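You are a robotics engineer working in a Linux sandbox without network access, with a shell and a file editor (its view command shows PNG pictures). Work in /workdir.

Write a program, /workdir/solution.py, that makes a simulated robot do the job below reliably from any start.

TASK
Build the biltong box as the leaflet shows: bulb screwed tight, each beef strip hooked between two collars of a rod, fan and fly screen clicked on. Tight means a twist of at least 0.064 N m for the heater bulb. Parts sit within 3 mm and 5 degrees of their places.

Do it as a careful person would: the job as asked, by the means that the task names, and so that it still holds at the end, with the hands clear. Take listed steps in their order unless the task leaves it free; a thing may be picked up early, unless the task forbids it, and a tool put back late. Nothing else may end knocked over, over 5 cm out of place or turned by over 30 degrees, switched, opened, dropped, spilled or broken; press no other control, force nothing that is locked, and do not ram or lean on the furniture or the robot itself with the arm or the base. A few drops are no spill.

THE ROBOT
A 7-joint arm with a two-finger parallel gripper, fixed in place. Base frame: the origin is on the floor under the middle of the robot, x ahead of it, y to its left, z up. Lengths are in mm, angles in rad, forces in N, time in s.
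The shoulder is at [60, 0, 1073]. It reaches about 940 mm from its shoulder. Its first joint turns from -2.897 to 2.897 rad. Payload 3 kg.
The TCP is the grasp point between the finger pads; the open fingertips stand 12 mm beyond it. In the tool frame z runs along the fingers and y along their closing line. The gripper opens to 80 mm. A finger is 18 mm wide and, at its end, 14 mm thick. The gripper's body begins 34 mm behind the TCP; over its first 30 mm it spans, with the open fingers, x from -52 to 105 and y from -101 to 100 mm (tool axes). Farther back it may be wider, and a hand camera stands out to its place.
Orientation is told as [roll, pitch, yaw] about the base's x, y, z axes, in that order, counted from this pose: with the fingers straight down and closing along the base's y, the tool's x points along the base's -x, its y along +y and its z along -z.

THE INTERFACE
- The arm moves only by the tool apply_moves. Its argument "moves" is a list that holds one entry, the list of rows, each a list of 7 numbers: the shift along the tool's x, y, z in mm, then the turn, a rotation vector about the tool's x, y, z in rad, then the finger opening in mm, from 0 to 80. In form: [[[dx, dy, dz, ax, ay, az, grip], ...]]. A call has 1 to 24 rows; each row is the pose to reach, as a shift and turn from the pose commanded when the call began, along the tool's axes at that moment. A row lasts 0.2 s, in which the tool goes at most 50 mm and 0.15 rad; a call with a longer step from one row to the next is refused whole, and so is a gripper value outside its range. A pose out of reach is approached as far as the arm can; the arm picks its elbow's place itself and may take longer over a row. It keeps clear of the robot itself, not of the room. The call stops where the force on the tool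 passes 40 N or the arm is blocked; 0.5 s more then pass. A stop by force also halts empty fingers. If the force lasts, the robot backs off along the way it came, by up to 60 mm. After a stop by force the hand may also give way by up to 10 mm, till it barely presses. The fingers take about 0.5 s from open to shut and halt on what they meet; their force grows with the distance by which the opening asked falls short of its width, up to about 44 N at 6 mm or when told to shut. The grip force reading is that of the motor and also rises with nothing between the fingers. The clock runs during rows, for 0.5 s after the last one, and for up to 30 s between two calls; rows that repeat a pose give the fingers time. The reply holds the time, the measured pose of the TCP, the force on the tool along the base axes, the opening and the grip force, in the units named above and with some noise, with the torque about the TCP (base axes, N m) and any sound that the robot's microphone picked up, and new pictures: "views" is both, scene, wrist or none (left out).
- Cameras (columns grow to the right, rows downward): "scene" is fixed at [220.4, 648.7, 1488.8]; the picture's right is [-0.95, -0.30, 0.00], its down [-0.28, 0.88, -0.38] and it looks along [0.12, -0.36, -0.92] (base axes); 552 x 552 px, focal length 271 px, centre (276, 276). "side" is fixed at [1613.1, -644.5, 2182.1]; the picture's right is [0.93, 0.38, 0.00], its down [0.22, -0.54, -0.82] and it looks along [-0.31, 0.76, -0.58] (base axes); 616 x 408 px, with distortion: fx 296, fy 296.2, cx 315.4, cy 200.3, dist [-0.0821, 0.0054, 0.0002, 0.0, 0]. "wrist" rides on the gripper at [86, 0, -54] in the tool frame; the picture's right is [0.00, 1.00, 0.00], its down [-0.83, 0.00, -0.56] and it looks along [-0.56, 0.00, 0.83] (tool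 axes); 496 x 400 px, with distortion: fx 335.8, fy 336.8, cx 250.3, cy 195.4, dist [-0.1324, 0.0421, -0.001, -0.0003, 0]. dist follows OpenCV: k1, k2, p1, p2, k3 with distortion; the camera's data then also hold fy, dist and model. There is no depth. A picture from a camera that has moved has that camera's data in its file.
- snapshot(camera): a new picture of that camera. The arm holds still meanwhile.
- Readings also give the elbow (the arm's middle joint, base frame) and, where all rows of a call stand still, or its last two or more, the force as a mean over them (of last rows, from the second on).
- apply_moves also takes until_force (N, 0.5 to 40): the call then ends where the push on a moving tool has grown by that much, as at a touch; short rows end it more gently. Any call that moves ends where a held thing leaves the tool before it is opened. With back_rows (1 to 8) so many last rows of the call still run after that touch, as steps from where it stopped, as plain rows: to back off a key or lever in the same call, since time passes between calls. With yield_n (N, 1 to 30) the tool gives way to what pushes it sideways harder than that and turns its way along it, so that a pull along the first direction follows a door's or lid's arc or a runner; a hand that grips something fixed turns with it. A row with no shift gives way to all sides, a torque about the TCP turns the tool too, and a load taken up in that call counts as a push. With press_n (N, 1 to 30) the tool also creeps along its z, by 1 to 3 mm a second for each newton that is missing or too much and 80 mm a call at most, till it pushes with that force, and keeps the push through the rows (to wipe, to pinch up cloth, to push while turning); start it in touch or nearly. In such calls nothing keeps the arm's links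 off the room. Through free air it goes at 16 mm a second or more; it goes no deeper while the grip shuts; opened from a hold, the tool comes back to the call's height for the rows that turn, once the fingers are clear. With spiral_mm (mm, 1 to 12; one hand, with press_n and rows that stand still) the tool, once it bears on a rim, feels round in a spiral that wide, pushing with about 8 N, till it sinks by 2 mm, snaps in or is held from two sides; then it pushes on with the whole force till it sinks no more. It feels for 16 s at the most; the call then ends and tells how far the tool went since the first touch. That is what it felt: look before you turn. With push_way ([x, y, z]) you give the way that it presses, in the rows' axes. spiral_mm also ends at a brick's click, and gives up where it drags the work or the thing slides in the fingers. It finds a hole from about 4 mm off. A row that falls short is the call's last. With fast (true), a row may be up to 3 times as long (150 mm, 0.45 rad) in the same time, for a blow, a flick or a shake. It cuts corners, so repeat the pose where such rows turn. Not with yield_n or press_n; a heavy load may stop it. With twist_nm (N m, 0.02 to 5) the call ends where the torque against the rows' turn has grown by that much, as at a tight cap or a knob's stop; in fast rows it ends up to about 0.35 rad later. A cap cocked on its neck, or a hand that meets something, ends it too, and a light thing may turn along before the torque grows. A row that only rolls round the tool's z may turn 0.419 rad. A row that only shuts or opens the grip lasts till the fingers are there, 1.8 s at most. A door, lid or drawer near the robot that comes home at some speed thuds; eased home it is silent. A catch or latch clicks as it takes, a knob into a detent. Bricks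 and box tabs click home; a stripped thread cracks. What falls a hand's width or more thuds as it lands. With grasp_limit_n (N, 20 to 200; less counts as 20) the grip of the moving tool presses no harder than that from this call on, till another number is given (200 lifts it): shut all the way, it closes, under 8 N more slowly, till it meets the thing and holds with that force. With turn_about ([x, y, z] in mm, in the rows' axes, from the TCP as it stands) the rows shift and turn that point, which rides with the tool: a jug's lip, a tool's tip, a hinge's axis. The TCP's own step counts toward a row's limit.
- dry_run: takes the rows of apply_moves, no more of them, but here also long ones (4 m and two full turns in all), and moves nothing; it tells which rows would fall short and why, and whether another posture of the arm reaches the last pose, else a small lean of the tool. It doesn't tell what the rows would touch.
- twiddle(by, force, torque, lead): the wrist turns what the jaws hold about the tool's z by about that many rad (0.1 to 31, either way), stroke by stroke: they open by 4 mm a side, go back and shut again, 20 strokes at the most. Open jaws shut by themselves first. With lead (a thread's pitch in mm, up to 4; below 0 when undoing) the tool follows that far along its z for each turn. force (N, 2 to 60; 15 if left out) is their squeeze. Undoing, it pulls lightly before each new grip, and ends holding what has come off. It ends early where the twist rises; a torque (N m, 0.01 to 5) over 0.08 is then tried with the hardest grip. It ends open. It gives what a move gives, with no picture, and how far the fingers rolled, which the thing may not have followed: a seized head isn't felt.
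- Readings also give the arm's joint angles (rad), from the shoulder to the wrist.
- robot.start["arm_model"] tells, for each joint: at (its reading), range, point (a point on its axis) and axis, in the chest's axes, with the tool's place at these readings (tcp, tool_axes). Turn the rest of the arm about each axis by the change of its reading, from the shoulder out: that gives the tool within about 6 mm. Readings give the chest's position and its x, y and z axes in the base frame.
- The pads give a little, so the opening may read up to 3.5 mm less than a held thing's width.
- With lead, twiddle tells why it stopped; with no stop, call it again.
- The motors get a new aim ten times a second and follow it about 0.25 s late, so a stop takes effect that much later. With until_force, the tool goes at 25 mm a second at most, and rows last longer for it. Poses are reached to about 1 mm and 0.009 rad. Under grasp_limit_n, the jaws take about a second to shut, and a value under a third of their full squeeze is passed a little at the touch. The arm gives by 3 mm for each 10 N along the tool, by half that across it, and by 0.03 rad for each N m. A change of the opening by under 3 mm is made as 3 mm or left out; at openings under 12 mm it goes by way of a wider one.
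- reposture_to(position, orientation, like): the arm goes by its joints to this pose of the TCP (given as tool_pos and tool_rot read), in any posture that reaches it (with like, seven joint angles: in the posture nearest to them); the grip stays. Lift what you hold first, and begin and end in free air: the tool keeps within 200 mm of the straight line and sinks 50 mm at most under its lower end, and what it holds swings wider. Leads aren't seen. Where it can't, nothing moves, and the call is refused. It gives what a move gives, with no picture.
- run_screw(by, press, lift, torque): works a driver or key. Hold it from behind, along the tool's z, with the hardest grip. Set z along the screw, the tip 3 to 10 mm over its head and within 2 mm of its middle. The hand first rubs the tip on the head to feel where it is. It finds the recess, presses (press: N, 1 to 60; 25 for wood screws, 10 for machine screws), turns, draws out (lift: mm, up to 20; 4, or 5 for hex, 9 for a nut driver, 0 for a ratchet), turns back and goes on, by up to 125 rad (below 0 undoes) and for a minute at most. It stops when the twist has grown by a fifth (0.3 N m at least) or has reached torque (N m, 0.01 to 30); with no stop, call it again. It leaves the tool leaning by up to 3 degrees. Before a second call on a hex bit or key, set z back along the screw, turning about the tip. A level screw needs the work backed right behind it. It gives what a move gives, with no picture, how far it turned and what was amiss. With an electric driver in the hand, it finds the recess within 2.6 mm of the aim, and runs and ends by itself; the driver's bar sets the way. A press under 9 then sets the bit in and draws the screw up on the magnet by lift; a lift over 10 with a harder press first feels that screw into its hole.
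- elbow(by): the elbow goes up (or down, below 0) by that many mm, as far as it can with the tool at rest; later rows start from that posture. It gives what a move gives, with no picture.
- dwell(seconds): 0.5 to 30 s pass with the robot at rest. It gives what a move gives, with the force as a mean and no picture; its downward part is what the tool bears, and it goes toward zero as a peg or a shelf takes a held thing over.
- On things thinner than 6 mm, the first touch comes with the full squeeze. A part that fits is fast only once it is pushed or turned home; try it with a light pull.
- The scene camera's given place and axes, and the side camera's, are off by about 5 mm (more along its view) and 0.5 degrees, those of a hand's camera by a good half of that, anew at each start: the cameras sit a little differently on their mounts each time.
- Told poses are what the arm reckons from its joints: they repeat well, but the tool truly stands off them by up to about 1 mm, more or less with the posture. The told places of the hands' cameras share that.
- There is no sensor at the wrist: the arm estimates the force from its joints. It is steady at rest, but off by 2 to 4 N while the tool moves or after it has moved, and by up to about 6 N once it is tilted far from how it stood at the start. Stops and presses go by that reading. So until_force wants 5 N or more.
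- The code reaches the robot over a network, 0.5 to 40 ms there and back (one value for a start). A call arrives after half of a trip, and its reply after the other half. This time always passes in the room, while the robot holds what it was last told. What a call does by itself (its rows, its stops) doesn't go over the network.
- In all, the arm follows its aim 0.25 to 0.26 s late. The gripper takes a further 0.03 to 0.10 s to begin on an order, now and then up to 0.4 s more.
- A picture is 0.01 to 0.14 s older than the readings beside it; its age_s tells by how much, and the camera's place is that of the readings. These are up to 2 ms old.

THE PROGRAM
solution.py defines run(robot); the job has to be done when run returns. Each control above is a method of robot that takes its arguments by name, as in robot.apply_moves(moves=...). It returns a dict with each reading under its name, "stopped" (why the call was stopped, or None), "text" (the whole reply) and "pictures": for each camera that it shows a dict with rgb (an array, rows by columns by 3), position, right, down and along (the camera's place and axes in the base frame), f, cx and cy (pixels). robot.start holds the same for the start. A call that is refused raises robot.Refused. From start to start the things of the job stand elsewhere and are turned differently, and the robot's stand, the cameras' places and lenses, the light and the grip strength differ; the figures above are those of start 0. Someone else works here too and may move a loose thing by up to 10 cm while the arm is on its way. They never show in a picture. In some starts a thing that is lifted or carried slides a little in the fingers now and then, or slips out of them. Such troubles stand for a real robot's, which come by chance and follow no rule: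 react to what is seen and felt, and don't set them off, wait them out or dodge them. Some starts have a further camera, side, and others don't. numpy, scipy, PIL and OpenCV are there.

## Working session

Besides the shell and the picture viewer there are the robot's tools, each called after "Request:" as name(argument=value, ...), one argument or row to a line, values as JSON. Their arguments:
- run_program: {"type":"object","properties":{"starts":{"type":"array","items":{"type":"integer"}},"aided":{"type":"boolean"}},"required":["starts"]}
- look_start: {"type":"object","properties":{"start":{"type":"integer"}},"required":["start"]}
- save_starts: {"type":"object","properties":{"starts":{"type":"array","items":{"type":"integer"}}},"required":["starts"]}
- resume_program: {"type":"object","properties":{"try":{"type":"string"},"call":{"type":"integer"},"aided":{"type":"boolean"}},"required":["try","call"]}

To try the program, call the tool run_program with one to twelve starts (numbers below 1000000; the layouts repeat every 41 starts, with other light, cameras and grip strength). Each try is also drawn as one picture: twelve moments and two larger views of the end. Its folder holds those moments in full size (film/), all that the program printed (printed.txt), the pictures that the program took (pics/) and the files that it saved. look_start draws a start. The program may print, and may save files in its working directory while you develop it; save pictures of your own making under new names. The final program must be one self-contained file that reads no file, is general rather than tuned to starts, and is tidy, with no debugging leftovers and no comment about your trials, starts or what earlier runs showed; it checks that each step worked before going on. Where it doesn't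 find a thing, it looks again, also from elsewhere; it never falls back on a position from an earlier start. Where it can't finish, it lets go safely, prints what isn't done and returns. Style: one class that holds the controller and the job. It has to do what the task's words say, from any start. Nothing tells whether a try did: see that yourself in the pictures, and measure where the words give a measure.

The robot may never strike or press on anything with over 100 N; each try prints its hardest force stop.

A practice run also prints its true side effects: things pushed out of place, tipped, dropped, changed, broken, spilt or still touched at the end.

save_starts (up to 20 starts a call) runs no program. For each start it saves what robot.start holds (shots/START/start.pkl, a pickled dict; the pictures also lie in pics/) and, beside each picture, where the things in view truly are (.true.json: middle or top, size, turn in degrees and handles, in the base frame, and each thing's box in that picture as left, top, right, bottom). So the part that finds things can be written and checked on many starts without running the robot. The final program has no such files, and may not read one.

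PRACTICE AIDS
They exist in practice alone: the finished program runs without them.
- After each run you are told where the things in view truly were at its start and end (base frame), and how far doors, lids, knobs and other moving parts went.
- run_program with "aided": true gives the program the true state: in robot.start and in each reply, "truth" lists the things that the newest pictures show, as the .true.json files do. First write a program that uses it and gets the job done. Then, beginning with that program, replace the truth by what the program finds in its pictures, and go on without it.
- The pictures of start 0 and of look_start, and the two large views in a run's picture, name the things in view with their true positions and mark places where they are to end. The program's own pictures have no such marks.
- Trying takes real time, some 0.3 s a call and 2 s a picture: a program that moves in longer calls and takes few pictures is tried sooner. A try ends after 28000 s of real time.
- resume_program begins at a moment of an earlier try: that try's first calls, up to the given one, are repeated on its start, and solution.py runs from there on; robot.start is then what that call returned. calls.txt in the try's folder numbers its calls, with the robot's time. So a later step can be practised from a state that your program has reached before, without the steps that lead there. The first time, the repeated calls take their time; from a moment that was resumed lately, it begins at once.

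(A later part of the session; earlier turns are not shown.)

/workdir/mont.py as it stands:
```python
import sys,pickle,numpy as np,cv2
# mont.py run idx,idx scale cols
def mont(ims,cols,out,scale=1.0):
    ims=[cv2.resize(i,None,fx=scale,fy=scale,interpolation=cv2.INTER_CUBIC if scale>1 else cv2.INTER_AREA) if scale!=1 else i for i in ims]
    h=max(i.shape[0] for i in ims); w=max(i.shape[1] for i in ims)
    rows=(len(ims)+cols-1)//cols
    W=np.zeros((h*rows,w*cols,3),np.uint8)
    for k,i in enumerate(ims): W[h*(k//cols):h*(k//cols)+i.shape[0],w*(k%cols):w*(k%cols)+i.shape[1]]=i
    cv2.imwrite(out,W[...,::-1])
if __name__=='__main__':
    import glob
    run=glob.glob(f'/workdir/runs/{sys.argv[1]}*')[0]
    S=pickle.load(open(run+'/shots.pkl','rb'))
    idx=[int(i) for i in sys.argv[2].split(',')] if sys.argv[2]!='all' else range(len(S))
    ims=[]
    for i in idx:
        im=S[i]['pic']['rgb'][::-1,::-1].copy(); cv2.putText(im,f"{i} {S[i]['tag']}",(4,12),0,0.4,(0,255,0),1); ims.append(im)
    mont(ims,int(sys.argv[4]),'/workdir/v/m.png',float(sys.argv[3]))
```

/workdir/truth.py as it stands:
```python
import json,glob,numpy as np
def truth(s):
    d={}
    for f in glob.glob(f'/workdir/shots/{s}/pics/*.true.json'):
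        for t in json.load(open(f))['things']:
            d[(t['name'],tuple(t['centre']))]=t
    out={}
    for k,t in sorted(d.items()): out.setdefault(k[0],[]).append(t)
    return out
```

```bash
cd /workdir; cat src/60_hand.py
```

```text
    # ------------------------------------------------------------------ taking and letting go

    def hover(self, tool, height):
        return self.within_reach(shift(z=height) @ tool)

    def heading(self, tool):
        return self.azimuth(tool[:3, 3]) + self.twist(tool)[0]

    def holding_at(self, where):
        """The tool pose that puts the load at a pose."""
        return where @ inverse(self.held)

    def height_over(self, where):
        return (inverse(where) @ self.tool @ self.held)[2, 3]

    def grasp(self, name, where, grasp):
        """Comes down on a thing and shuts the fingers. False, with the fingers open, if they missed it."""
        opening, least, most = JAWS[name]
        target = where @ grasp
        self.jaws(opening)
        if not self.feel(shift(z=max(0.0, self.table + 13.5 - target[2, 3])) @ target):
            self.trace("missed", name, self.reply["stopped"])
            return False
        if not least - 4 < self.jaws(0, grasp_limit_n=SQUEEZES.get(name, 200)) < most + 1.5:
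            self.trace("missed", name, self.reply["opening"])
            self.jaws(opening)
            return False
        miss = inverse(target) @ self.tool
        self.load, self.held = name, inverse(grasp @ pose(miss[:3, 3] * [1, 0, 1], rotvec(miss) * Y))
        if self.shapes[name]["period"] == 0:
            self.held = self.held @ spin(Z, yaw_of(inverse(self.held) @ pose(turn=FINGERS_DOWN)))
        self.origin = self.aim @ self.held
        self.place.pop(name, None)
        self.st("took", name)
        return True

    def take(self, name, grasps):
        """Takes hold of a thing on the table."""
        for attempt in range(6):
            if name not in self.place:
                self.search(name)
            grasp = self.choose(name, self.place[name], grasps, JAWS[name][0])
            self.grip = 80.0
            self.travel(self.hover(self.place[name] @ grasp, 130 + 10 * attempt))
            if self.confirm(name):
                if self.grasp(name, self.place[name], grasp):
                    return
                grasps = [(cost + 6 * (other is grasp), other) for cost, other in grasps]
                self.go(self.hover(self.aim, 130), step=25)
        raise Trouble(f"the {name} could not be picked up")

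    def lift(self):
        self.go(self.hover(self.aim, 40), step=12)

    def bring(self, seats, opening, **view):
        """Carries the load over the frame, looks at both, and gives the seat that suits."""
        grasp = inverse(self.held)
        seat = self.best_seat(self.load, seats, grasp, opening)[1]
        if seat is None:
            raise Trouble(f"there is no room to put the {self.load} in")
        self.goal = self.locate("frame", self.heading(self.place["frame"] @ seat @ grasp), **view) @ seat
        return self.goal

    def come_over(self, where):
        """Carries the load to a pose from above, the last of the way by feel."""
        tool = self.holding_at(where)
        self.travel(self.hover(tool, np.clip(self.raised(tool)[2, 3] - tool[2, 3], 0, 25)))
        if self.load in WATCHED:
            self.picture()
        self.feel(self.holding_at(where))

    def stir(self, where, half, sway, along, depth=1.5):
        """Stirs the load, which meets a rim at this pose and is twice half long, so that it drops in."""
        path = []
        for k in range(41):
            one, other, lengthwise = sway * np.sin(2 * np.pi * k / np.array([8.0, 5.7, 13.3]))
            path.append(where @ pose((along * lengthwise, (one + other) / 2, 2 - (2 + depth) * k / 40),
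                                     Z * (one - other) / half / 2))
        self.move(*map(self.holding_at, path + [where @ shift(z=-depth)]))

    def lower_into(self, seat, slack, half):
        """Lowers the load till it rests within slack of its seat, stirring it in where it meets a rim."""
        for attempt in range(4):
            if self.feel(self.holding_at(seat @ shift(z=-8)), 7, 3):
                break
            height = self.height_over(seat)
            self.st("seat", attempt, height)
            if height < slack:
                return
            if attempt < 3:
                self.stir(seat @ shift(z=height), half, 2.0 + attempt, 0.8)
        raise Trouble(f"the {self.load} did not go into its seat")

    def slide_down(self, seat, depth):
        """Feeds the held panel into grooves of this depth and lets it down to their bottom."""
        mouth = seat @ shift(z=depth)
        self.come_over(mouth @ shift(z=6))
        for attempt in range(8):
            if self.feel(self.holding_at(mouth @ shift(z=-14)), 6, 2):
                break
            height = self.height_over(mouth)
            self.st("mouth", attempt, height)
            self.stir(mouth @ shift(z=height), self.bulk[self.load][0][1][0], 2.2 + 0.3 * attempt, 0.7 + 0.2 * attempt)
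        else:
            raise Trouble(f"the {self.load} panel did not enter its grooves")
        for _ in range(3):
            if self.feel(self.holding_at(seat @ shift(z=12)), 12):
                break
            self.st("down", self.height_over(seat))
        touched = not self.feel(self.holding_at(seat @ shift(z=-8)), 8, 2)
        self.st("bottom", self.height_over(seat))
        if not touched or self.height_over(seat) > 10:
            raise Trouble(f"the {self.load} panel did not come to the bottom of its grooves")

    def hook_on(self, seat):
        """Hangs the held strip over a rod or the stand's bar."""
        for way in UNHOOK[::-1]:
            if not self.feel(self.holding_at(seat @ way), 7, 10 if way is UNHOOK[-1] else 4):
                self.st("hook on", way)
        touched = not self.feel(self.holding_at(seat @ shift(z=-7)), 6, 2)
        self.st("hung", self.height_over(seat))
        if not touched or self.height_over(seat) > 3.5:
            self.unhook(seat)
            raise Trouble("the hook did not catch")

    def unhook(self, where):
        for way in UNHOOK:
            if not self.feel(self.holding_at(where @ way), 8, 4):
                self.st("unhook", way)

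    def unload(self):
        """Notes that the load has left the fingers, and where it is likely to lie. Gives its name."""
        name, last, self.load = self.load, self.tool @ self.held, None
        near = [p for p in (self.origin, self.goal) if p is not None and apart(p, last) < 30]
        self.place[name] = near[-1] if near else pose([*last[:2, 3], self.table], Z * yaw_of(last))
        return name

    def release(self, opening):
        """Lets go and draws the fingers out."""
        self.unload()
        self.jaws(opening)
        self.go(self.within_reach(self.aim @ shift(z=-45)), step=15)

    def put_back(self):
        """Returns the load to where it was taken from."""
        name, self.goal = self.load, None
        self.feel(self.raised(self.aim), 20)
        if name == "hook":
            self.come_over(self.origin @ UNHOOK[-1])
            self.hook_on(self.origin)
        elif HOLDERS.get(name) == "rack":
            self.slide_down(self.origin, 30)
        else:
            self.come_over(self.origin @ shift(z=30))
            self.feel(self.holding_at(self.origin @ shift(z=-8)), 7, 3)
        self.release(JAWS[name][0])

    def clear_hand(self):
        """Puts down what the hand holds, at worst on whatever is below it, and rises."""
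        if self.load:
            with contextlib.suppress(Trouble):
                self.put_back()
        if self.load:
            with contextlib.suppress(Trouble):
                self.feel(shift(z=self.table - self.aim[2, 3]) @ self.aim, 7)
                self.release(JAWS[self.load][0])
        self.feel(self.raised(self.aim), 20)

    def sits(self, name):
        """Whether the thing that has just left the hand is seen at its goal."""
        if self.goal is None or self.place.get(name) is not self.goal:
            return False
        self.grip = 80.0
        self.go(self.hover(self.aim, 60))
        views, middle = [self.picture()], carry(self.goal, np.mean(self.bulk[name][0], axis=0))
        for turn in (None, 0.0, 1.0):
            if turn is not None:
                views = self.look(middle, 300, self.azimuth(middle) + turn, 72 * DEG)
            found, share = self.fit(self.shapes[name], self.goal, views, (2, 2, 2, 0.02, 0.02, 0.03), 6)
            self.trace("sits", name, share, inverse(self.goal) @ found)
            if share > SEATED[name] and np.linalg.norm(carry(found @ inverse(self.goal), middle) - middle) < 4.5:
                del self.place[name]
                return True
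        return False

    def built_in(self, name, low, high):
        """Notes that a box in or on a thing is now filled."""
        self.shapes[name] = dict(self.shapes[name], solids=np.vstack([self.shapes[name]["solids"], [(low, high)]]))
        self.bulk[name] = self.bulk[name] + [(low, high)]
```

```bash
cd /workdir; cat src/70_job.py src/90_tmp.py
```

```text
    # ------------------------------------------------------------------ the steps of the leaflet

    def set_bulb(self):
        self.take("bulb", GRASPS["bulb"])
        self.lift()
        seat = self.bring(BULB_SEATS, 36)
        self.come_over(seat @ shift(z=135))
        self.feel(self.holding_at(seat @ shift(z=25)), 15)
        self.picture()
        self.lower_into(seat, 8, 200)
        self.release(36)
        return self.sits("bulb")

    def tighten_bulb(self):
        """Screws the bulb down in strokes short enough for the hand to stay clear of the posts."""
        grasp = hand(47.5 * Z)
        seat = min(BULB_SEATS, key=lambda s: abs(self.twist(self.place["frame"] @ s @ grasp)[0]))
        home = self.locate("frame", self.heading(self.place["frame"] @ seat @ grasp)) @ seat @ grasp
        self.grip = 36.0
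        self.travel(self.hover(home, 135))
        if not self.feel(home, 15):
            raise Trouble("the hand met something on its way to the bulb")
        stops = 0
        for _ in range(60):
            self.go(home @ spin(Z, -0.3))
            self.reply = self.robot.twiddle(by=0.58, force=15, torque=0.078, lead=2.5)
            self.resync()
            self.st("tw")
            self.grip = max(34.0, self.reply["opening"])
            stops = stops + 1 if "twist" in (self.reply["stopped"] or "") else 0
            if stops == 3 or self.reply["stopped"] and not stops:
                break
        self.go(home)
        self.jaws(44)
        self.feel(self.hover(home, 45), 15)
        self.goal = self.place["bulb"] = home @ inverse(grasp) @ shift(z=-6.5)
        return self.sits("bulb") and stops == 3

    def right_plate(self):
        """Rests the plate on the lid's ring to take it anew with the hand upright."""
        upright = hand(17.5 * Z, yaw_of(inverse(self.held) @ pose(turn=FINGERS_DOWN)))
        lid = self.locate("lid", self.azimuth(self.place["lid"][:3, 3]), 0.0, 260.0)
        rest = min((lid @ pose(28 * Z, Z * k * np.pi / 6) for k in range(12)),
                   key=lambda where: self.strain(where @ upright, 22) + self.strain(self.holding_at(where), 22))
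        self.come_over(rest @ shift(z=35))
        self.lower_into(rest, 6, 83)
        self.origin = rest
        self.unload()
        self.jaws(22)
        self.go(shift(z=4) @ self.aim, rest @ shift(z=4) @ upright)
        if not self.grasp("plate", rest, upright):
            raise Trouble("the plate could not be taken anew")
        self.lift()

    def clear_plate(self):
        """Slides the frame aside by the bulb if its posts leave no room to take the plate."""
        self.grip = 80.0
        frame = self.locate("frame", self.azimuth(self.place["frame"][:3, 3]))
        goal = self.plan_shove("frame", lambda _: self.best_grasp("plate", self.place["plate"], GRASPS["plate"], 22)[0],
                               turns=[yaw_of(inverse(self.home.get("frame", frame)) @ frame) / DEG])[1]
        if goal is not None:
            self.shove("frame", goal, "bulb", frame @ shift(z=28.5))
            if not self.tighten_bulb():
                raise Trouble("the bulb is no longer tight")

    def frame_trouble(self, frame):
        """How hard it is to get at the seats of panels and strips with the frame at this pose."""
        if any(self.stretch(frame @ seat @ hand((147 + ENTRIES["hook"]) * Z)) > STRETCH for seat in STRIP_SEATS):
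            return np.inf
        total = 0.0
        for kind, _, side in PANELS:
            if total < np.inf:
                total += self.cheapest(GRASPS[kind], lambda g: self.best_seat(kind, either_way(side), g, 16)[0])[0]
        return total

    def set_frame_right(self):
        """Slides the frame by the plate's tab to where its seats are within reach, if it has to."""
        for _ in range(3):
            goal = self.plan_shove("frame", self.frame_trouble)[1]
            if goal is None:
                return True
            self.shove("frame", goal, "plate", self.place["frame"] @ PLATE_SEAT)
            self.grip = 80.0
            self.locate("frame", self.azimuth(self.place["frame"][:3, 3]))
        return self.frame_trouble(self.place["frame"]) < np.inf

    def lay_plate(self):
        seats = either_way(PLATE_SEAT)
        self.clear_plate()
        self.take("plate", GRASPS["plate"])
        self.lift()
        if self.best_seat("plate", seats, inverse(self.held), 22)[0] > REGRASP:
            self.right_plate()
        seat = self.bring(seats, 22, back=20.0, height=420.0)
        self.come_over(seat @ shift(z=160))
        self.feel(self.holding_at(seat @ shift(z=14)), 15)
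        self.lower_into(seat, 4.5, 83)
        self.release(22)
        return self.sits("plate")

    def locate_panel(self, name, slot):
        """The pose of a panel in the rack."""
        self.grip = 80.0
        for _ in range(3):
            rack = self.place["rack"]
            top = carry(rack, (0, slot, 170))
            views = self.look(top, 300, yaw_of(rack) + 90 * DEG, 55 * DEG)
            views += self.look(top, 230, self.azimuth(top) + wrap(yaw_of(rack) - self.azimuth(top), np.pi), 65 * DEG)
            seen, share = self.refit("rack", rack, views)
            if share < ENOUGH["rack"]:
                self.search("rack")
                continue
            self.place["rack"] = seen
            where, share = max((self.refit(name, seen @ shift(y=slot) @ spin(X, lean, 12 * Z), views,
                                           (10, 2, 0, 0.03, 0, 0.02)) for lean in (0, -0.03, 0.03)), key=lambda pair: pair[1])
            if share >= ENOUGH[name]:
                return where
        raise Trouble(f"the {name} panel was not found")

    def draw_panel(self):
        """Lifts the held panel out of the rack, leaning it toward the robot where the reach needs that."""
        path, lean = [], 0.0
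        for rise in (11, 22, 33, *range(50, 251, 20)):
            for _ in range(40):
                tool = self.holding_at(self.origin @ spin(X, lean, 212 * Z) @ shift(z=rise))
                if self.stretch(tool) <= STRETCH or rise <= 33:
                    break
                lean += DEG
            path.append(tool)
        self.go(*path)

    def panel_ways(self, kind, where, grasps):
        """The costs of taking a panel straight to its seat, and by way of the rack's nearest slot."""
        straight = self.best_grasp(kind, where, grasps, 18)[0]
        if straight < REGRASP:
            return straight, np.inf
        nearest = self.best_grasp(kind, self.place["rack"] @ shift(y=NEAR_SLOT), grasps, 18)[0]
        return straight, REGRASP + nearest + self.best_grasp(kind, where, GRASPS[kind], 18)[0]

    def rack_trouble(self, panels, grasps, rack):
        """How hard it is to get at these panels with the rack at this pose."""
        total = 0.0
        for (kind, slot, _), options in sorted(zip(panels, grasps), key=lambda pair: -pair[0][1]):
            if total < np.inf:
                total += min(self.panel_ways(kind, rack @ shift(y=slot), options))
        return total

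    def clear_way_for_rack(self, trouble):
        """Slides the lid aside if it stands where the rack is badly needed. Gives the pose for the rack, or None."""
        least, goal = self.plan_shove("rack", trouble)
        ideal, wanted = self.plan_shove("rack", trouble, ("lid",)) if least > 70 else (least, goal)
        if ideal < least - 25 and wanted is not None:
            swept = self.footprint("rack", wanted, between(self.place["rack"], wanted, 0.5))
            lid = self.locate("lid", self.azimuth(self.place["lid"][:3, 3]), 0.0, 260.0)
            aside = self.plan_shove("lid", lambda _: 10 * max(0.0, 8 - self.gap(swept, self.place.keys() - {"lid"})))[1]
            if aside is not None:
                self.shove("lid", aside, "lid", lid)
                goal = self.plan_shove("rack", trouble)[1]
        return goal

    def take_panel(self, index):
        """Draws a panel out of the rack, which is first slid within reach. False if it must be taken anew."""
        (name, slot, _), *rest = panels = self.panels[index:]
        self.place.pop(name, None)
        self.stock_rack(panels)
        grasps = [self.seated(kind, either_way(side), 16) for kind, _, side in panels]
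        for chances in (2, 1, 0):
            where = self.locate_panel(name, slot)
            goal = self.clear_way_for_rack(partial(self.rack_trouble, panels, grasps)) if chances else None
            if goal is None:
                break
            self.shove("rack", goal, name, where)
        straight, detour = self.panel_ways(name, where, grasps[0])
        grasp = self.choose(name, where, grasps[0] if straight <= detour else GRASPS[name], 18)
        self.travel(shift(z=33) @ where @ grasp)
        if not self.grasp(name, where, grasp):
            raise Trouble(f"the {name} panel could not be picked up")
        self.draw_panel()
        self.stock_rack(rest)
        return straight <= detour

    def slide_in_panel(self, index):
        name, _, side = self.panels[index]
        if not self.take_panel(index):
            self.origin, self.panels[index] = self.place["rack"] @ shift(y=NEAR_SLOT), (name, NEAR_SLOT, side)
            self.put_back()
            self.take_panel(index)
        self.slide_down(self.bring(either_way(side), 14, back=70.0), 200)
        self.release(16)
        return self.sits(name)

    def stock_rack(self, panels):
        """Notes which panels stand in the rack."""
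        self.shapes["rack"] = rack_model(panels)
        self.bulk["rack"] = rack_bulk(panels)

    def lay_rod(self, seat):
        seats = either_way(seat)
        if "rod" not in self.place and self.spare_rods:
            self.place["rod"] = self.place["cradle"] @ self.spare_rods.pop(0)
        self.take("rod", GRASPS["rod"])
        goal = self.plan_shove("cradle", lambda cradle: sum(
            self.best_grasp("rod", cradle @ rod, GRASPS["rod"], 20)[0] for rod in self.spare_rods))[1]
        if goal is not None:
            self.drag("cradle", goal)
            self.origin = self.aim @ self.held
        self.lift()
        rolled = [self.held @ spin(X, roll * DEG, ROD_HEIGHT * Z) for roll in range(-36, 37, 3)]
        held = self.cheapest([(abs(held[1, 2]) / DEG * 0.5, held) for held in rolled],
                             lambda held: self.best_seat("rod", seats, inverse(held), 16)[0])[1]
        if held is None:
            notch = max((self.place["cradle"] @ shift(y=y) for y in (36, -36)), key=partial(apart, self.place["frame"]))
            self.origin = pose(notch[:3, 3], self.origin[:3, :3])
            raise Trouble("the rod has to be taken anew where there is more room")
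        self.origin, self.held = self.holding_at(self.origin) @ held, held
        seat = self.bring(seats, 16)
        self.come_over(seat @ shift(z=42))
        self.stir(seat @ shift(z=37.5), 99, 1.7, 1.0, 6.0)
        self.lower_into(seat, 7, 99)
        self.release(16)
        return self.sits("rod")

    def hang_strip(self, index):
        seats, free = [STRIP_SEATS[index]], (6, 3, 0.5, 0.05, 0.02, 0.05)
        grasps = self.seated("hook", seats, 20)
        self.place.pop("hook", None)
        self.grip = 80.0
        where = self.place["stand"] @ shift(x=37 * index - 92.5)
        views = self.look(carry(where, 130 * Z), 200, yaw_of(where) - 60 * DEG, 50 * DEG)
        where, share = max((self.refit("hook", way, views, free) for way in either_way(where)), key=lambda pair: pair[1])
        if share < ENOUGH["hook"]:
            self.search("stand")
            raise Trouble("the strip was not at its place")
        grasp = self.choose("hook", where, grasps, 24)
        self.travel(self.within_reach(where @ grasp @ shift(z=-60)))
        where = self.refit("hook", where, views + [self.picture()], free)[0]
        self.go(self.within_reach(where @ grasp @ shift(z=-60)))
        if not self.grasp("hook", where, grasp):
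            raise Trouble("the strip could not be picked up")
        self.unhook(self.origin)
        seat = self.bring(seats, 20)
        self.come_over(seat @ shift(y=15, z=ENTRIES["hook"]))
        self.hook_on(seat)
        self.release(20)
        return self.sits("hook")

    def put_on_lid(self):
        self.grip = 80.0
        self.locate("frame", self.azimuth(self.place["frame"][:3, 3]))
        seats = either_way(shift(z=216))
        self.take("lid", self.seated("lid", seats, 66))
        self.lift()
        seat = self.goal = self.place["frame"] @ self.best_seat("lid", seats, inverse(self.held), 66)[1]
        self.come_over(seat @ shift(z=14))
        self.lower_into(seat, 3.5, 100)
        self.release(72)
        if not self.sits("lid"):
            return False
        self.place["lid"], self.ceiling = seat, 300.0
        return True

    def over_vent(self, height):
        """Looks at the lid and gives the pose at this height over its middle."""
        heading = self.azimuth(self.place["lid"][:3, 3])
        return pose(carry(self.locate("lid", heading, 25.0, 150.0), height * Z), Z * heading)

    def set_on_vent(self, name):
        self.take(name, GRASPS[name])
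        self.lift()
        self.snaps = 0
        seat = self.goal = self.over_vent(VENT_HEIGHTS[name])
        self.come_over(seat @ shift(z=16))
        self.stir(seat @ shift(z=9), 200, 1.7, 1.0, 2.5)
        self.lower_into(seat, 5, 200)
        self.release(72)
        return self.sits(name)

    def click_home(self, name):
        """Presses on the rim of the fan or the screen with both fingertips till it snaps in."""
        self.grip = 80.0
        top = self.over_vent(VENT_HEIGHTS[name] + self.bulk[name][0][1][2])
        self.grip = JAWS[name][1] - 16
        self.travel(top @ hand(24 * Z))
        self.feel(top @ hand(6 * Z), 6, 2)
        self.st("touch", (inverse(top) @ self.tool)[2, 3] - 12)
        while not self.snaps and self.force[2] < 36 and self.aim[2, 3] > top[2, 3] - 6:
            if not self.move(*[shift(z=-1.0) @ self.aim] * 3):
                break
        self.st("pushed", (inverse(top) @ self.tool)[2, 3] - 12)
        self.go(top @ hand(40 * Z), step=10)
        return self.snaps > 0

    # ------------------------------------------------------------------ the job

    def steps(self):
        """Each step's name, its work, the thing that it moves and the room that it fills in the frame."""
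        def panel(index, label):
            kind, _, side = PANELS[index]
            return label, partial(self.slide_in_panel, index), kind, ("frame", *np.sort(carry(side, BULK[kind][0]), axis=0))

        return [("finding the parts", self.survey, None, None),
                ("the bulb", self.set_bulb, "bulb", None), ("tightening the bulb", self.tighten_bulb, None, None),
                ("the drip plate", self.lay_plate, "plate", ("frame", (-83, -53, 24), (83, 53, 77))),
                ("bringing the frame within reach", self.set_frame_right, None, None),
                panel(0, "end panel 1"), panel(1, "end panel 2"), panel(2, "the back panel"),
                *((f"rod {k + 1}", partial(self.lay_rod, seat), "rod", None) for k, seat in enumerate(ROD_SEATS)),
                *((f"strip {k + 1}", partial(self.hang_strip, k), "hook", None) for k in range(len(STRIP_SEATS))),
                panel(3, "the front panel"), ("the lid", self.put_on_lid, "lid", None),
                ("the fan", partial(self.set_on_vent, "fan"), "fan", ("lid", (-21, -21, 28), (21, 21, 50))),
                ("clicking the fan home", partial(self.click_home, "fan"), None, None),
                ("the fly screen", partial(self.set_on_vent, "screen"), "screen", None),
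                ("clicking the fly screen home", partial(self.click_home, "screen"), None, None)]

    def persist(self, label, work, name, room):
        """Tries a step till its check shows that it worked. False if it never does."""
        for _ in range(5):
            self.goal = None
            try:
                self.right_elbow()
                done = work() is not False
            except (Trouble, self.robot.Refused) as trouble:
                print(f"{label}: {trouble}")
                self.trace("TROUBLE", label, trouble)
                self.clear_hand()
                done = name is not None and self.sits(name)
            if done:
                if room is not None:
                    self.built_in(*room)
                return True
        return False

    def build(self):
        """Does the steps in their order and says which are left if one of them cannot be done."""
        steps = self.steps()
        while steps and self.persist(*steps[0]):
            steps.pop(0)
        self.clear_hand()
        print("Not done: " + ", ".join(step[0] for step in steps) if steps else "The biltong box is built.")

    def note_reply(self): pass
    def trace(self,*a): pass
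    def st(self,*a): pass
```

```bash
cd /workdir; cat t19.py; cat S; cat off.py; cat ed.py
```

```text
from off import *
import sys,re
MID=dict(end=112,white=112,clear=112,hook=88,plate=9.5,lid=14,bulb=26,rod=17.6,fan=14.7,screen=6.5)
def cases(pats):
    for d in sorted(sum((glob.glob('runs/'+p) for p in pats),[])):
        b,V,st=openrun(d[5:]); T={}
        for l in open(d+'/log.txt'):
            m=re.match(r'\[\d+ p(\d+)\] TRUE \w+ \[(.*)\]',l)
            if m: T[int(m[1])]=np.array(m[2].split(),float)
        for i,v in enumerate(V):
            if v['shot']['load']: yield d[5:],i,b,v,T.get(i)
def measure(b,name,held,view,free=(1.5,0.5,1.5,0,0.05,0)):
    shape=dict(b.shapes[name],edges=b.shapes[name]['edges']*(np.arange(12)!=10))
    kept=b.fit(shape,view['tool']@held,[view],(0.3,0.5,0.3,0,0.006,0),3,pivot=inverse(held))[1]
    r=[b.fit(shape,view['tool']@held@shift(z=-d),[view],free,6,pivot=inverse(held@shift(z=-d))) for d in np.arange(-2,14.1,2)]
    w,s=max(r,key=lambda p:p[1]); new=inverse(view['tool'])@w
    return kept,s,carry(new,MID[name]*Z)-carry(held,MID[name]*Z),rotvec(new@inverse(held))[1]/DEG
if __name__=='__main__':
    name=sys.argv[1]
    for d,i,b,v,T in cases(sys.argv[2:]):
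        if v['shot']['load']==name:
            k,s,off,a=measure(b,name,v['shot']['held'],v)
            print(d[1:3]+'s'+d[9:],i,'%.2f %.2f'%(k,s),off.round(1),'%.1f'%a,'T',None if T is None else T.round(1))
#!/usr/bin/env python3
# S run [start,..] : one line per step
import sys,glob,re
for d in sorted(glob.glob(f'/workdir/runs/{sys.argv[1]}*'),key=lambda d:int(d.split('start')[-1])):
    if len(sys.argv)>2 and d.split('start')[-1] not in sys.argv[2].split(','): continue
    print('==',d.split('/')[-1]); out=[]
    for l in open(d+'/log.txt'):
        m=re.match(r'\[(\d+) p(-?\d+)\] (.*)',l)
        if not m: continue
        t=m[3]; w=t.split()
        v=re.search(r'\[([^\]]*)\]',t); v=[float(x) for x in v[1].split()] if v and re.fullmatch(r'[-\d. e+]*',v[1]) else None
        if w[0]=='DUMP': print(' ',w[1]+'@'+m[1],' '.join(out)); out=[]
        elif w[0]=='chose': out.append(f'c{float(w[2]):.0f}')
        elif w[0]=='took': out.append('g'+re.search(r'op \S+ (\d+)',t)[1])
        elif w[0]=='sits': out.append(f'sits{w[2]}({",".join(f"{x:.0f}" for x in v)})p{m[2]}')
        elif w[0] in('seat','mouth'): out.append(f'{w[0]}{float(w[2]):.1f}')
        elif w[0] in('bottom','down','hung','touch'): out.append(f'{w[0]}{float(w[1]):.1f}')
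        elif w[0]=='pushed': out.append(f'pushed{float(w[1]):.1f}/{v[2]:.0f}N')
        elif w[0]=='held':
            if abs(float(w[4]))>1.6 or abs(float(w[5]))>2.3 or float(w[3])<0.4: out.append(f'HELD({w[2]},{w[3]},{w[4]},{w[5]})p{m[2]}')
        elif w[0]=='shove':
            if v and any(v) or 'yaw' not in t or abs(float(re.search(r'yaw (\S+)',t)[1]))>1: out.append('SHOVE '+w[1]+' '+w[2]+str(v)+(re.search(r'yaw (\S+)',t) or [0,''])[1])
        elif w[0]=='tw':
            if 'stopped' in t: out.append('tw'+re.search(r'rolled: (\S+)',t)[1])
        elif w[0] in('ELBOW','missed','TROUBLE','GAVE','NOTE','unhook','hook') and not (w[0]=='hook' and w[1]!='on'): out.append(f'<{m[1]} p{m[2]} '+t[:95].strip()+'>')
        elif w[0]=='calibrated': out.append('cal'+w[1])
        elif w[0]=='red': out.append('red'+str(v))
    if out: print('  ...',' '.join(out))
from lib import *
import pickle,glob
from mont import mont
from truth import truth
from scipy.optimize import minimize
np.set_printoptions(precision=2,suppress=True,linewidth=170)
def fmt(p): return f"{p[:3,3].round(2)} yaw {np.degrees(yaw_of(p)):.2f} z {p[:3,2].round(4).tolist()}"
class R: pass
def ctl(start):
    r=R(); r.start=pickle.load(open(f'/workdir/shots/{start%41 if start%41<20 else 0}/start.pkl','rb')); return BiltongBox(r)
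def openrun(pat):
    d=sorted(glob.glob(f'/workdir/runs/{pat}*'))[0]; st=int(d.split('start')[-1]); b=ctl(st)
    S=pickle.load(open(d+'/shots.pkl','rb')); V=[b.view_of(s['pic'],s.get('opening',80)) for s in S]
    for v,s in zip(V,S): v['tag']=s['tag']; v['shot']=s
    if 'fix' in S[-1]: b.camera_fix=S[-1]['fix']
    return b,V,st
def tp(t): return pose([*t['centre'][:2],740],Z*t['yaw']*DEG)
def draw(b,v,items,scale=2,crop=False):
    im=cv2.resize(v['rgb'].astype(np.uint8),None,fx=scale,fy=scale,interpolation=cv2.INTER_CUBIC); al=[]
    for shape,where in items:
        pts=b.visible_edges(shape,where,v)[0]
        if not len(pts): continue
        m=b.match_edges(shape,where,v,1.5); px=b.project(v,carry(where,pts)); ok=(m['weight']>0)&(np.abs(np.sum(px*m['normal'],1)-m['goal'])<0.9); al.append(px)
        for p,o in zip(px,ok): cv2.circle(im,tuple(np.round(((p+.5)*scale-.5)*16).astype(int)),14,(0,255,0) if o else (255,0,255),-1,cv2.LINE_AA,4)
    if crop and al:
        c=(np.vstack(al).max(0)+np.vstack(al).min(0))/2*scale; x=int(np.clip(c[0]-crop/2,0,im.shape[1]-crop)); y=int(np.clip(c[1]-crop/2,0,im.shape[0]-crop)); im=im[y:y+crop,x:x+crop]
    return im[::-1,::-1].copy()
def dims(b,build,x0,where,views,free=(30,30,0,0,0,.5),span=3.0,rounds=3):
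    x=np.array(x0,float)
    def score(x,w,sig):
        sh=build(*x); t=n=0
        for v in views:
            m=b.match_edges(sh,w,v,2.5)
            if m:
                r=np.sum(b.project(v,carry(w,m['points']))*m['normal'],1)-m['goal']; t+=np.sum(m['weight']*np.exp(-.5*(r/sig)**2)); n+=len(r)
        return t/max(n,1)
    for k in range(rounds):
        where,q=b.fit(build(*x),where,views,free,4)
        for i in range(len(x)):
            g=np.linspace(-1,1,13)*span/2.5**k; sc=[score(x+d*np.eye(len(x))[i],where,1.0) for d in g]; x[i]+=g[np.argmax(sc)]
    where,q=b.fit(build(*x),where,views,free,3)
    return x,where,q
def state(pat):
    p=sorted(glob.glob('/workdir/runs/'+pat))[-1]; st=int(p.split('start')[-1].split('/')[0]); b=ctl(st); b.__dict__.update(pickle.load(open(p,'rb'))); return b
def sub(f,a,b,n=1):
    f='/workdir/src/'+f; s=open(f).read(); assert s.count(a)>=1,(f,a); open(f,'w').write(s.replace(a,b) if n==0 else s.replace(a,b,n))
def cut(f,a,b,new):
    f='/workdir/src/'+f; s=open(f).read(); i=s.index(a); j=len(s) if b is None else s.index(b,i); open(f,'w').write(s[:i]+new+s[j:])
```

```bash
cd /workdir; ls runs | tail -20; cut -c1-200 runs/035_start11/log.txt | sed -n '1,400p' | grep -n -v "held\|TRUE" | tail -90
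```

```text
030_start0
030_start1
030_start2
030_start3
031_start2
032_start2
033_start1
033_start4
033_start5
033_start7
034_start4
034_start5
034_start6
034_start8
035_start10
035_start11
035_start12
035_start13
035_start8
035_start9
110:[198 p30] end 0.88 [245.33 685.76 740.55] yaw -50.31 z [-0.0029, -0.002, 1.0]
111:[198 p30] shove rack 17.63 [0. 0. 0.] yaw -0.00 z [0.0, 0.0, 1.0]
112:[198 p30] chose end 1.54 [  0.   0. 203.] yaw -0.00 z [0.0, 0.0, -1.0]
113:[202 p30] took end z 203.7 F [ 0.7 -0.4 -0.3] T [0.14 0.17 0.01] op 3.8 25.6 q3 0.3  
115:[203 p30] TROUBLE end panel 1 the end slipped out of the fingers
116:[205 p30] ELBOW [1.058, 0.127, 0.251, 1.731, -0.035, 1.288, 0.026]
117:[212 p32] rack 0.41 [291.75 724.68 740.59] yaw -50.16 z [-0.0005, -0.0, 1.0]
118:[212 p32] end 0.68 [244.04 687.04 740.57] yaw -51.08 z [0.0047, 0.0043, 1.0]
119:[212 p32] end 0.73 [243.64 686.21 740.61] yaw -49.78 z [0.0104, 0.009, 0.9999]
120:[212 p32] end 0.66 [244.4  687.31 740.55] yaw -50.95 z [0.0025, 0.0022, 1.0]
121:[212 p32] shove rack 17.64 [0. 0. 0.] yaw -0.00 z [0.0, -0.0, 1.0]
122:[212 p32] chose end 1.55 [  0.   0. 203.] yaw -0.00 z [0.0, 0.0, -1.0]
123:[216 p32] took end z 202.9 F [ 0.3 -1.   1.3] T [ 0.26 -0.17 -0.11] op 3.8 26.2 q3 0.17  
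125:[220 p33] frame 0.81 [381.5  486.29 740.46] yaw -47.19 z [0.0, 0.0, 1.0]
126:[225 p33] bottom 0.53 z 215.3 F [ 0.7 -1.2  1.1] T [0.04 0.03 0.01] op 3.8 26.0 q3 -0.12 stopped in row 9: the force on the 
127:[230 p34] sits end 0.53 [ 0.17 -0.06  0.06] yaw 0.15 z [0.002, -0.0014, 1.0]
128:[230 p34] DUMP panel0
129:[236 p36] rack 0.56 [291.79 724.21 740.59] yaw -50.24 z [-0.0005, -0.0, 1.0]
130:[236 p36] end 0.75 [276.88 711.36 740.58] yaw -49.92 z [-0.0114, -0.0092, 0.9999]
131:[236 p36] end 0.41 [275.04 710.47 740.63] yaw -49.62 z [0.0149, 0.0128, 0.9998]
132:[236 p36] end 0.64 [277.38 712.06 740.61] yaw -51.22 z [-0.019, -0.0155, 0.9997]
133:[236 p36] shove rack 16.09 [0. 0. 0.] yaw 0.00 z [0.0, 0.0, 1.0]
134:[236 p36] chose end 2.08 [  0.   0. 203.] yaw -0.00 z [0.0, 0.0, -1.0]
135:[240 p36] took end z 203.6 F [ 1.7 -1.4  1.7] T [0.07 0.27 0.19] op 3.8 25.7 q3 0.3  
137:[244 p37] frame 0.78 [381.69 486.52 740.46] yaw -47.19 z [0.0, 0.0, 1.0]
138:[249 p37] bottom 0.4 z 215.9 F [ 0.4 -1.1  1.3] T [-0.03  0.22 -0.02] op 3.8 25.9 q3 0.19 stopped in row 9: the force on the 
139:[254 p38] sits end 0.57 [ 0.29  0.02 -0.31] yaw 0.07 z [0.0018, 0.0003, 1.0]
140:[254 p38] DUMP panel1
141:[260 p40] rack 0.64 [291.9  724.26 740.59] yaw -50.23 z [-0.0005, -0.0, 1.0]
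142:[260 p40] white 0.97 [336.62 763.9  740.62] yaw -49.80 z [0.0, 0.0005, 1.0]
143:[260 p40] white 0.97 [336.54 763.87 740.62] yaw -49.80 z [0.0004, 0.0006, 1.0]
144:[260 p40] white 0.97 [336.68 763.93 740.6 ] yaw -49.79 z [-0.0003, 0.0003, 1.0]
145:[260 p40] shove rack 14.01 [0. 0. 0.] yaw -0.00 z [-0.0, 0.0, 1.0]
146:[260 p40] chose white 10.54 [ 35.   0. 203.] yaw -0.00 z [-0.1392, 0.0, -0.9903]
147:[264 p40] took white z 203.9 F [-0.5 -0.1  1.8] T [-0.1  -0.08 -0.07] op 3.8 26.3 q3 0.45  
149:[268 p41] frame 0.86 [381.59 486.51 740.46] yaw -47.14 z [0.0, 0.0, 1.0]
150:[271 p41] mouth 0 -0.42 z 415.4 F [-1.2  0.1  2.6] T [-0.03 -0.18  0.02] op 3.8 25.5 q3 0.46 stopped in row 7: the force on the 
151:[274 p41] mouth 1 -0.52 z 415.3 F [ 0.2 -0.5  1.8] T [-0.09 -0.03 -0.18] op 3.8 26.2 q3 0.46 stopped in row 4: the force on the 
152:[277 p41] mouth 2 -0.42 z 415.4 F [ 0.3 -0.9  1.4] T [ 0.01 -0.11  0.  ] op 3.8 25.8 q3 0.46 stopped in row 4: the force on the 
153:[280 p41] mouth 3 -0.62 z 415.2 F [-0.2 -2.6  1. ] T [ 0.18 -0.04 -0.06] op 3.8 25.9 q3 0.47 stopped in row 4: the force on the 
154:[283 p41] mouth 4 -0.69 z 415.2 F [-0.8 -0.6  1.6] T [-0.02 -0.06 -0.03] op 3.8 26.0 q3 0.47 stopped in row 4: the force on the 
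155:[286 p41] mouth 5 -1.11 z 414.6 F [-1.2 -1.5  3.2] T [ 0.05 -0.23 -0.15] op 3.8 25.8 q3 0.47 stopped in row 5: the force on the 
156:[289 p41] mouth 6 -1.21 z 414.5 F [ 0.6 -2.3  2. ] T [0.02 0.13 0.  ] op 3.8 25.4 q3 0.48 stopped in row 5: the force on the 
157:[292 p41] mouth 7 -1.51 z 414.2 F [ 0.9 -1.8  1.5] T [0.14 0.08 0.08] op 3.8 25.5 q3 0.48 stopped in row 5: the force on the 
158:[294 p41] TROUBLE the back panel the white panel did not enter its grooves
159:[298 p41] mouth 0 5.39 z 238.9 F [-1.7 -2.4  2.5] T [-0.09  0.29  0.01] op 3.8 26.1 q3 0.46 stopped in row 7: the force on the 
160:[300 p41] mouth 1 6.21 z 239.9 F [-0.1  0.1 -0.8] T [-0.05  0.15  0.12] op 3.8 26.3 q3 0.45 stopped in row 7: the force on the 
161:[303 p41] mouth 2 5.84 z 239.2 F [ 1.1 -2.   3. ] T [ 0.21  0.36 -0.11] op 3.8 26.5 q3 0.45 stopped in row 4: the force on the 
162:[306 p41] mouth 3 6.65 z 240.3 F [ 0.  -1.4  2.2] T [ 0.13  0.2  -0.03] op 3.8 26.3 q3 0.45 stopped in row 3: the force on the 
163:[309 p41] mouth 4 7.04 z 240.8 F [-1.9 -1.9  0.9] T [ 0.05  0.02 -0.11] op 3.8 25.8 q3 0.45 stopped in row 4: the force on the 
164:[312 p41] mouth 5 7.92 z 241.6 F [ 0.8 -0.6  0.4] T [0.09 0.23 0.13] op 3.8 26.4 q3 0.45 stopped in row 4: the force on the 
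165:[315 p41] mouth 6 8.82 z 242.4 F [-1.1 -1.8 -1. ] T [0.23 0.08 0.  ] op 3.8 26.2 q3 0.45 stopped in row 4: the force on the 
166:[318 p41] mouth 7 10.25 z 243.9 F [-0.4 -2.4  1.2] T [ 0.23  0.14 -0.01] op 3.8 25.7 q3 0.44 stopped in row 4: the force on the 
167:[330 p43] rack 0.48 [291.61 724.4  740.59] yaw -49.78 z [-0.0005, -0.0, 1.0]
168:[330 p43] white 0.56 [335.16 758.17 740.62] yaw -49.38 z [0.0219, 0.0191, 0.9996]
169:[330 p43] white 0.55 [335.07 758.13 740.76] yaw -49.39 z [0.0225, 0.0195, 0.9996]
170:[330 p43] white 0.56 [335.24 758.2  740.46] yaw -49.37 z [0.0215, 0.0189, 0.9996]
171:[330 p43] shove rack 14.04 [0. 0. 0.] yaw 0.00 z [0.0, 0.0, 1.0]
172:[330 p43] chose white 10.56 [ 35.   0. 203.] yaw -0.00 z [-0.1392, 0.0, -0.9903]
173:[334 p43] missed white 7.5
174:[335 p43] TROUBLE the back panel the white panel could not be picked up
175:[342 p45] rack 0.48 [291.57 724.76 740.59] yaw -49.68 z [-0.0005, -0.0, 1.0]
176:[342 p45] white 0.53 [334.85 758.51 740.62] yaw -49.53 z [0.0213, 0.0186, 0.9996]
177:[342 p45] white 0.55 [334.8  758.43 740.77] yaw -49.47 z [0.0222, 0.0193, 0.9996]
178:[342 p45] white 0.53 [334.96 758.61 740.46] yaw -49.54 z [0.0203, 0.0178, 0.9996]
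179:[348 p47] rack 0.48 [291.59 724.48 740.59] yaw -49.65 z [-0.0005, -0.0, 1.0]
180:[348 p47] white 0.56 [334.97 758.15 740.62] yaw -49.34 z [0.0219, 0.0191, 0.9996]
181:[348 p47] white 0.56 [334.89 758.09 740.77] yaw -49.35 z [0.0226, 0.0196, 0.9996]
182:[348 p47] white 0.56 [334.97 758.24 740.46] yaw -49.43 z [0.0209, 0.0183, 0.9996]
183:[348 p47] shove rack 14.04 [0. 0. 0.] yaw -0.00 z [-0.0, -0.0, 1.0]
184:[348 p47] chose white 10.56 [ 35.   0. 203.] yaw -0.00 z [-0.1392, 0.0, -0.9903]
185:[351 p47] missed white stopped in row 4: the force on the tool changed by as much as was asked; the commanded pose now lies on the row's line, as far along as the tool got
186:[351 p47] TROUBLE the back panel the white panel could not be picked up
187:[358 p49] rack 0.48 [291.77 724.55 740.59] yaw -49.70 z [-0.0005, -0.0, 1.0]
188:[358 p49] white 0.57 [334.99 758.21 740.62] yaw -49.64 z [0.0219, 0.019, 0.9996]
189:[358 p49] white 0.56 [334.95 758.13 740.77] yaw -49.60 z [0.0227, 0.0197, 0.9995]
190:[358 p49] white 0.57 [335.07 758.28 740.45] yaw -49.65 z [0.0212, 0.0185, 0.9996]
191:[358 p49] shove rack 14.04 [0. 0. 0.] yaw -0.00 z [0.0, 0.0, 1.0]
192:[358 p49] chose white 10.55 [ 35.   0. 203.] yaw -0.00 z [-0.1392, 0.0, -0.9903]
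193:[362 p49] missed white 7.8
194:[363 p49] TROUBLE the back panel the white panel could not be picked up
195:[370 p51] rack 0.48 [291.35 724.49 740.59] yaw -49.59 z [-0.0005, -0.0, 1.0]
196:[370 p51] white 0.55 [334.69 758.27 740.61] yaw -49.71 z [0.019, 0.0166, 0.9997]
197:[370 p51] white 0.55 [334.62 758.22 740.77] yaw -49.71 z [0.0196, 0.0171, 0.9997]
198:[370 p51] white 0.55 [334.78 758.35 740.46] yaw -49.71 z [0.0184, 0.016, 0.9997]
199:[370 p51] shove rack 14.04 [0. 0. 0.] yaw 0.00 z [-0.0, 0.0, 1.0]
200:[370 p51] chose white 10.55 [ 35.   0. 203.] yaw -0.00 z [-0.1392, 0.0, -0.9903]
201:[373 p51] missed white stopped in row 4: the force on the tool changed by as much as was asked; the commanded pose now lies on the row's line, as far along as the tool got
202:[373 p51] TROUBLE the back panel the white panel could not be picked up
203:[374 p51] GAVE UP
```

```bash
cd /workdir; ./S 033 7; grep -n -B6 -A8 "slipped" runs/033_start7/log.txt | cut -c1-260 | head -60; grep -n "left the tool\|slipped" runs/03*/log.txt | cut -c1-260; ls runs/033_start7 runs/033_start7/film
```

```text
== 033_start7
  survey@42 cal0.82 red[0.23, 0.59]
  bulb@67 <43 p12 ELBOW [0.463, 0.176, 0.799, 1.728, -0.133, 1.3, 0.091]> c2 g18 seat5.3 sits0.95(-0,0,-0)p17
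  tight@136 tw0.157 tw0.017 tw0.035 sits0.95(-0,-0,-1)p19
  plate@200 SHOVE frame 43.93[-21.0, 10.5, 0.0]-0.00 c0 c20 g33 <155 p22 NOTE stopped in row 4: the held thing left the tool; the commanded pose is now the measured one> <155 p22 TROUBLE the drip plate the plate slipped out of the fingers> c20 g32 seat2.9 g32 seat7.3 seat7.2 seat-0.6 sits0.84(1,1,-1)p29
  panel0@226 <201 p29 ELBOW [0.445, 0.133, 0.463, 1.742, -0.059, 1.279, 0.037]> c2 g33 bottom0.1 sits0.56(0,-0,-0)p33
  ... c2 g32 <237 p35 NOTE stopped in row 7: the held thing left the tool; the commanded pose is now the measured one> <237 p35 TROUBLE end panel 2 the end slipped out of the fingers> <239 p35 ELBOW [0.838, 0.129, 0.405, 1.74, -0.054, 1.279, 0.033]> <297 p54 TROUBLE end panel 2 the rack was not found> <355 p73 TROUBLE end panel 2 the rack was not found> <413 p92 TROUBLE end panel 2 the rack was not found> <415 p92 ELBOW [0.377, 0.15, 0.653, 1.735, -0.091, 1.286, 0.063]> <473 p111 TROUBLE end panel 2 the rack was not found> <474 p111 GAVE UP>
78-[148 p21] frame 0.75 [414.81 446.36 740.18] yaw -26.68 z [0.0, 0.0, 1.0]
79-[148 p21] shove frame 24.89 [0. 0. 0.] yaw 0.00 z [0.0, 0.0, 1.0]
80-[148 p21] chose plate 20.2 [ 0.   10.   18.14] yaw -90.00 z [-0.0, -0.1392, -0.9903]
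81-[151 p22] plate 0.99 [554.16 264.46 740.18] yaw 43.33 z [0.0, 0.0, 1.0]
82-[154 p22] took plate z 17.7 F [0.5 2.9 1.5] T [-0.29  0.06  0.02] op 7.7 33.4 q3 0.1  
83-[155 p22] NOTE stopped in row 4: the held thing left the tool; the commanded pose is now the measured one 
84:[155 p22] TROUBLE the drip plate the plate slipped out of the fingers
85-[159 p23] frame 0.77 [414.49 446.18 740.18] yaw -26.66 z [0.0, 0.0, 1.0]
86-[159 p23] shove frame 24.76 [0. 0. 0.] yaw -0.00 z [0.0, 0.0, 1.0]
87-[159 p23] chose plate 20.07 [ 0.   10.   18.14] yaw -90.00 z [-0.0, -0.1392, -0.9903]
88-[162 p24] plate 0.89 [553.82 264.92 740.52] yaw 43.44 z [0.0009, -0.001, 1.0]
89-[165 p24] took plate z 18.7 F [ 0.3 -0.5  2.5] T [-0.07  0.02  0.03] op 7.7 32.9 q3 0.12  
90-[169 p25] held plate 0.54 0.54 1.0 0.0
91-[169 p25] TRUE plate [-0.02  0.29  2.16]
92-[169 p25] lid 0.76 [110.94 533.73 740.18] yaw 128.14 z [0.0, 0.0, 1.0]
--
122-[232 p35] end 0.44 [309.27 708.89 740.24] yaw -46.40 z [0.0153, 0.014, 0.9998]
123-[232 p35] end 0.74 [311.41 711.45 740.21] yaw -48.16 z [-0.0178, -0.0164, 0.9997]
124-[232 p35] shove rack 21.4 [0. 0. 0.] yaw 0.00 z [0.0, 0.0, 1.0]
125-[232 p35] chose end 1.65 [  0.   0. 203.] yaw -0.00 z [0.0, 0.0, -1.0]
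126-[236 p35] took end z 203.4 F [-1.6  0.   0.4] T [-0.01 -0.12  0.26] op 3.9 32.8 q3 0.44  
127-[237 p35] NOTE stopped in row 7: the held thing left the tool; the commanded pose is now the measured one 
128:[237 p35] TROUBLE end panel 2 the end slipped out of the fingers
129-[239 p35] ELBOW [0.838, 0.129, 0.405, 1.74, -0.054, 1.279, 0.033]
130-[246 p37] rack 0.43 [325.6  724.41 740.18] yaw -47.60 z [0.0, 0.0, 1.0]
131-[249 p38] rack 0.43 [325.34 724.51 740.  ] yaw -47.76 z [0.0, 0.0, 1.0]
132-[249 p38] rack 0.42 [355.04 751.54 740.  ] yaw -47.74 z [0.0, 0.0, 1.0]
133-[252 p39] rack 0.46 [325.41 724.62 740.  ] yaw -47.68 z [0.0, 0.0, 1.0]
134-[297 p54] TROUBLE end panel 2 the rack was not found
135-[304 p56] rack 0.42 [325.55 724.19 740.18] yaw -47.54 z [0.0, 0.0, 1.0]
136-[307 p57] rack 0.43 [325.23 724.65 740.  ] yaw -47.81 z [0.0, 0.0, 1.0]
runs/033_start7/log.txt:83:[155 p22] NOTE stopped in row 4: the held thing left the tool; the commanded pose is now the measured one 
runs/033_start7/log.txt:84:[155 p22] TROUBLE the drip plate the plate slipped out of the fingers
runs/033_start7/log.txt:127:[237 p35] NOTE stopped in row 7: the held thing left the tool; the commanded pose is now the measured one 
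runs/033_start7/log.txt:128:[237 p35] TROUBLE end panel 2 the end slipped out of the fingers
runs/035_start11/log.txt:114:[203 p30] NOTE stopped in row 5: the held thing left the tool; the commanded pose is now the measured one 
runs/035_start11/log.txt:115:[203 p30] TROUBLE end panel 1 the end slipped out of the fingers
runs/035_start13/log.txt:102:[188 p25] NOTE stopped in row 19: the held thing left the tool; the commanded pose is now the measured one heard: thud
runs/035_start8/log.txt:87:[159 p24] NOTE stopped in row 4: the held thing left the tool; the commanded pose is now the measured one 
runs/035_start8/log.txt:88:[159 p24] TROUBLE the drip plate the plate slipped out of the fingers
runs/033_start7:
calls.txt
film
film.png
log.txt
pics
printed.txt
shots.pkl
solution.py
state_bulb_67.pkl
state_panel0_226.pkl
state_plate_200.pkl
state_survey_42.pkl
state_tight_136.pkl

runs/033_start7/film:
00_0s.png
01_29s.png
02_81s.png
03_106s.png
04_132s.png
05_202s.png
06_259s.png
07_381s.png
08_479s.png
09_594s.png
10_829s.png
11_904s.png
```

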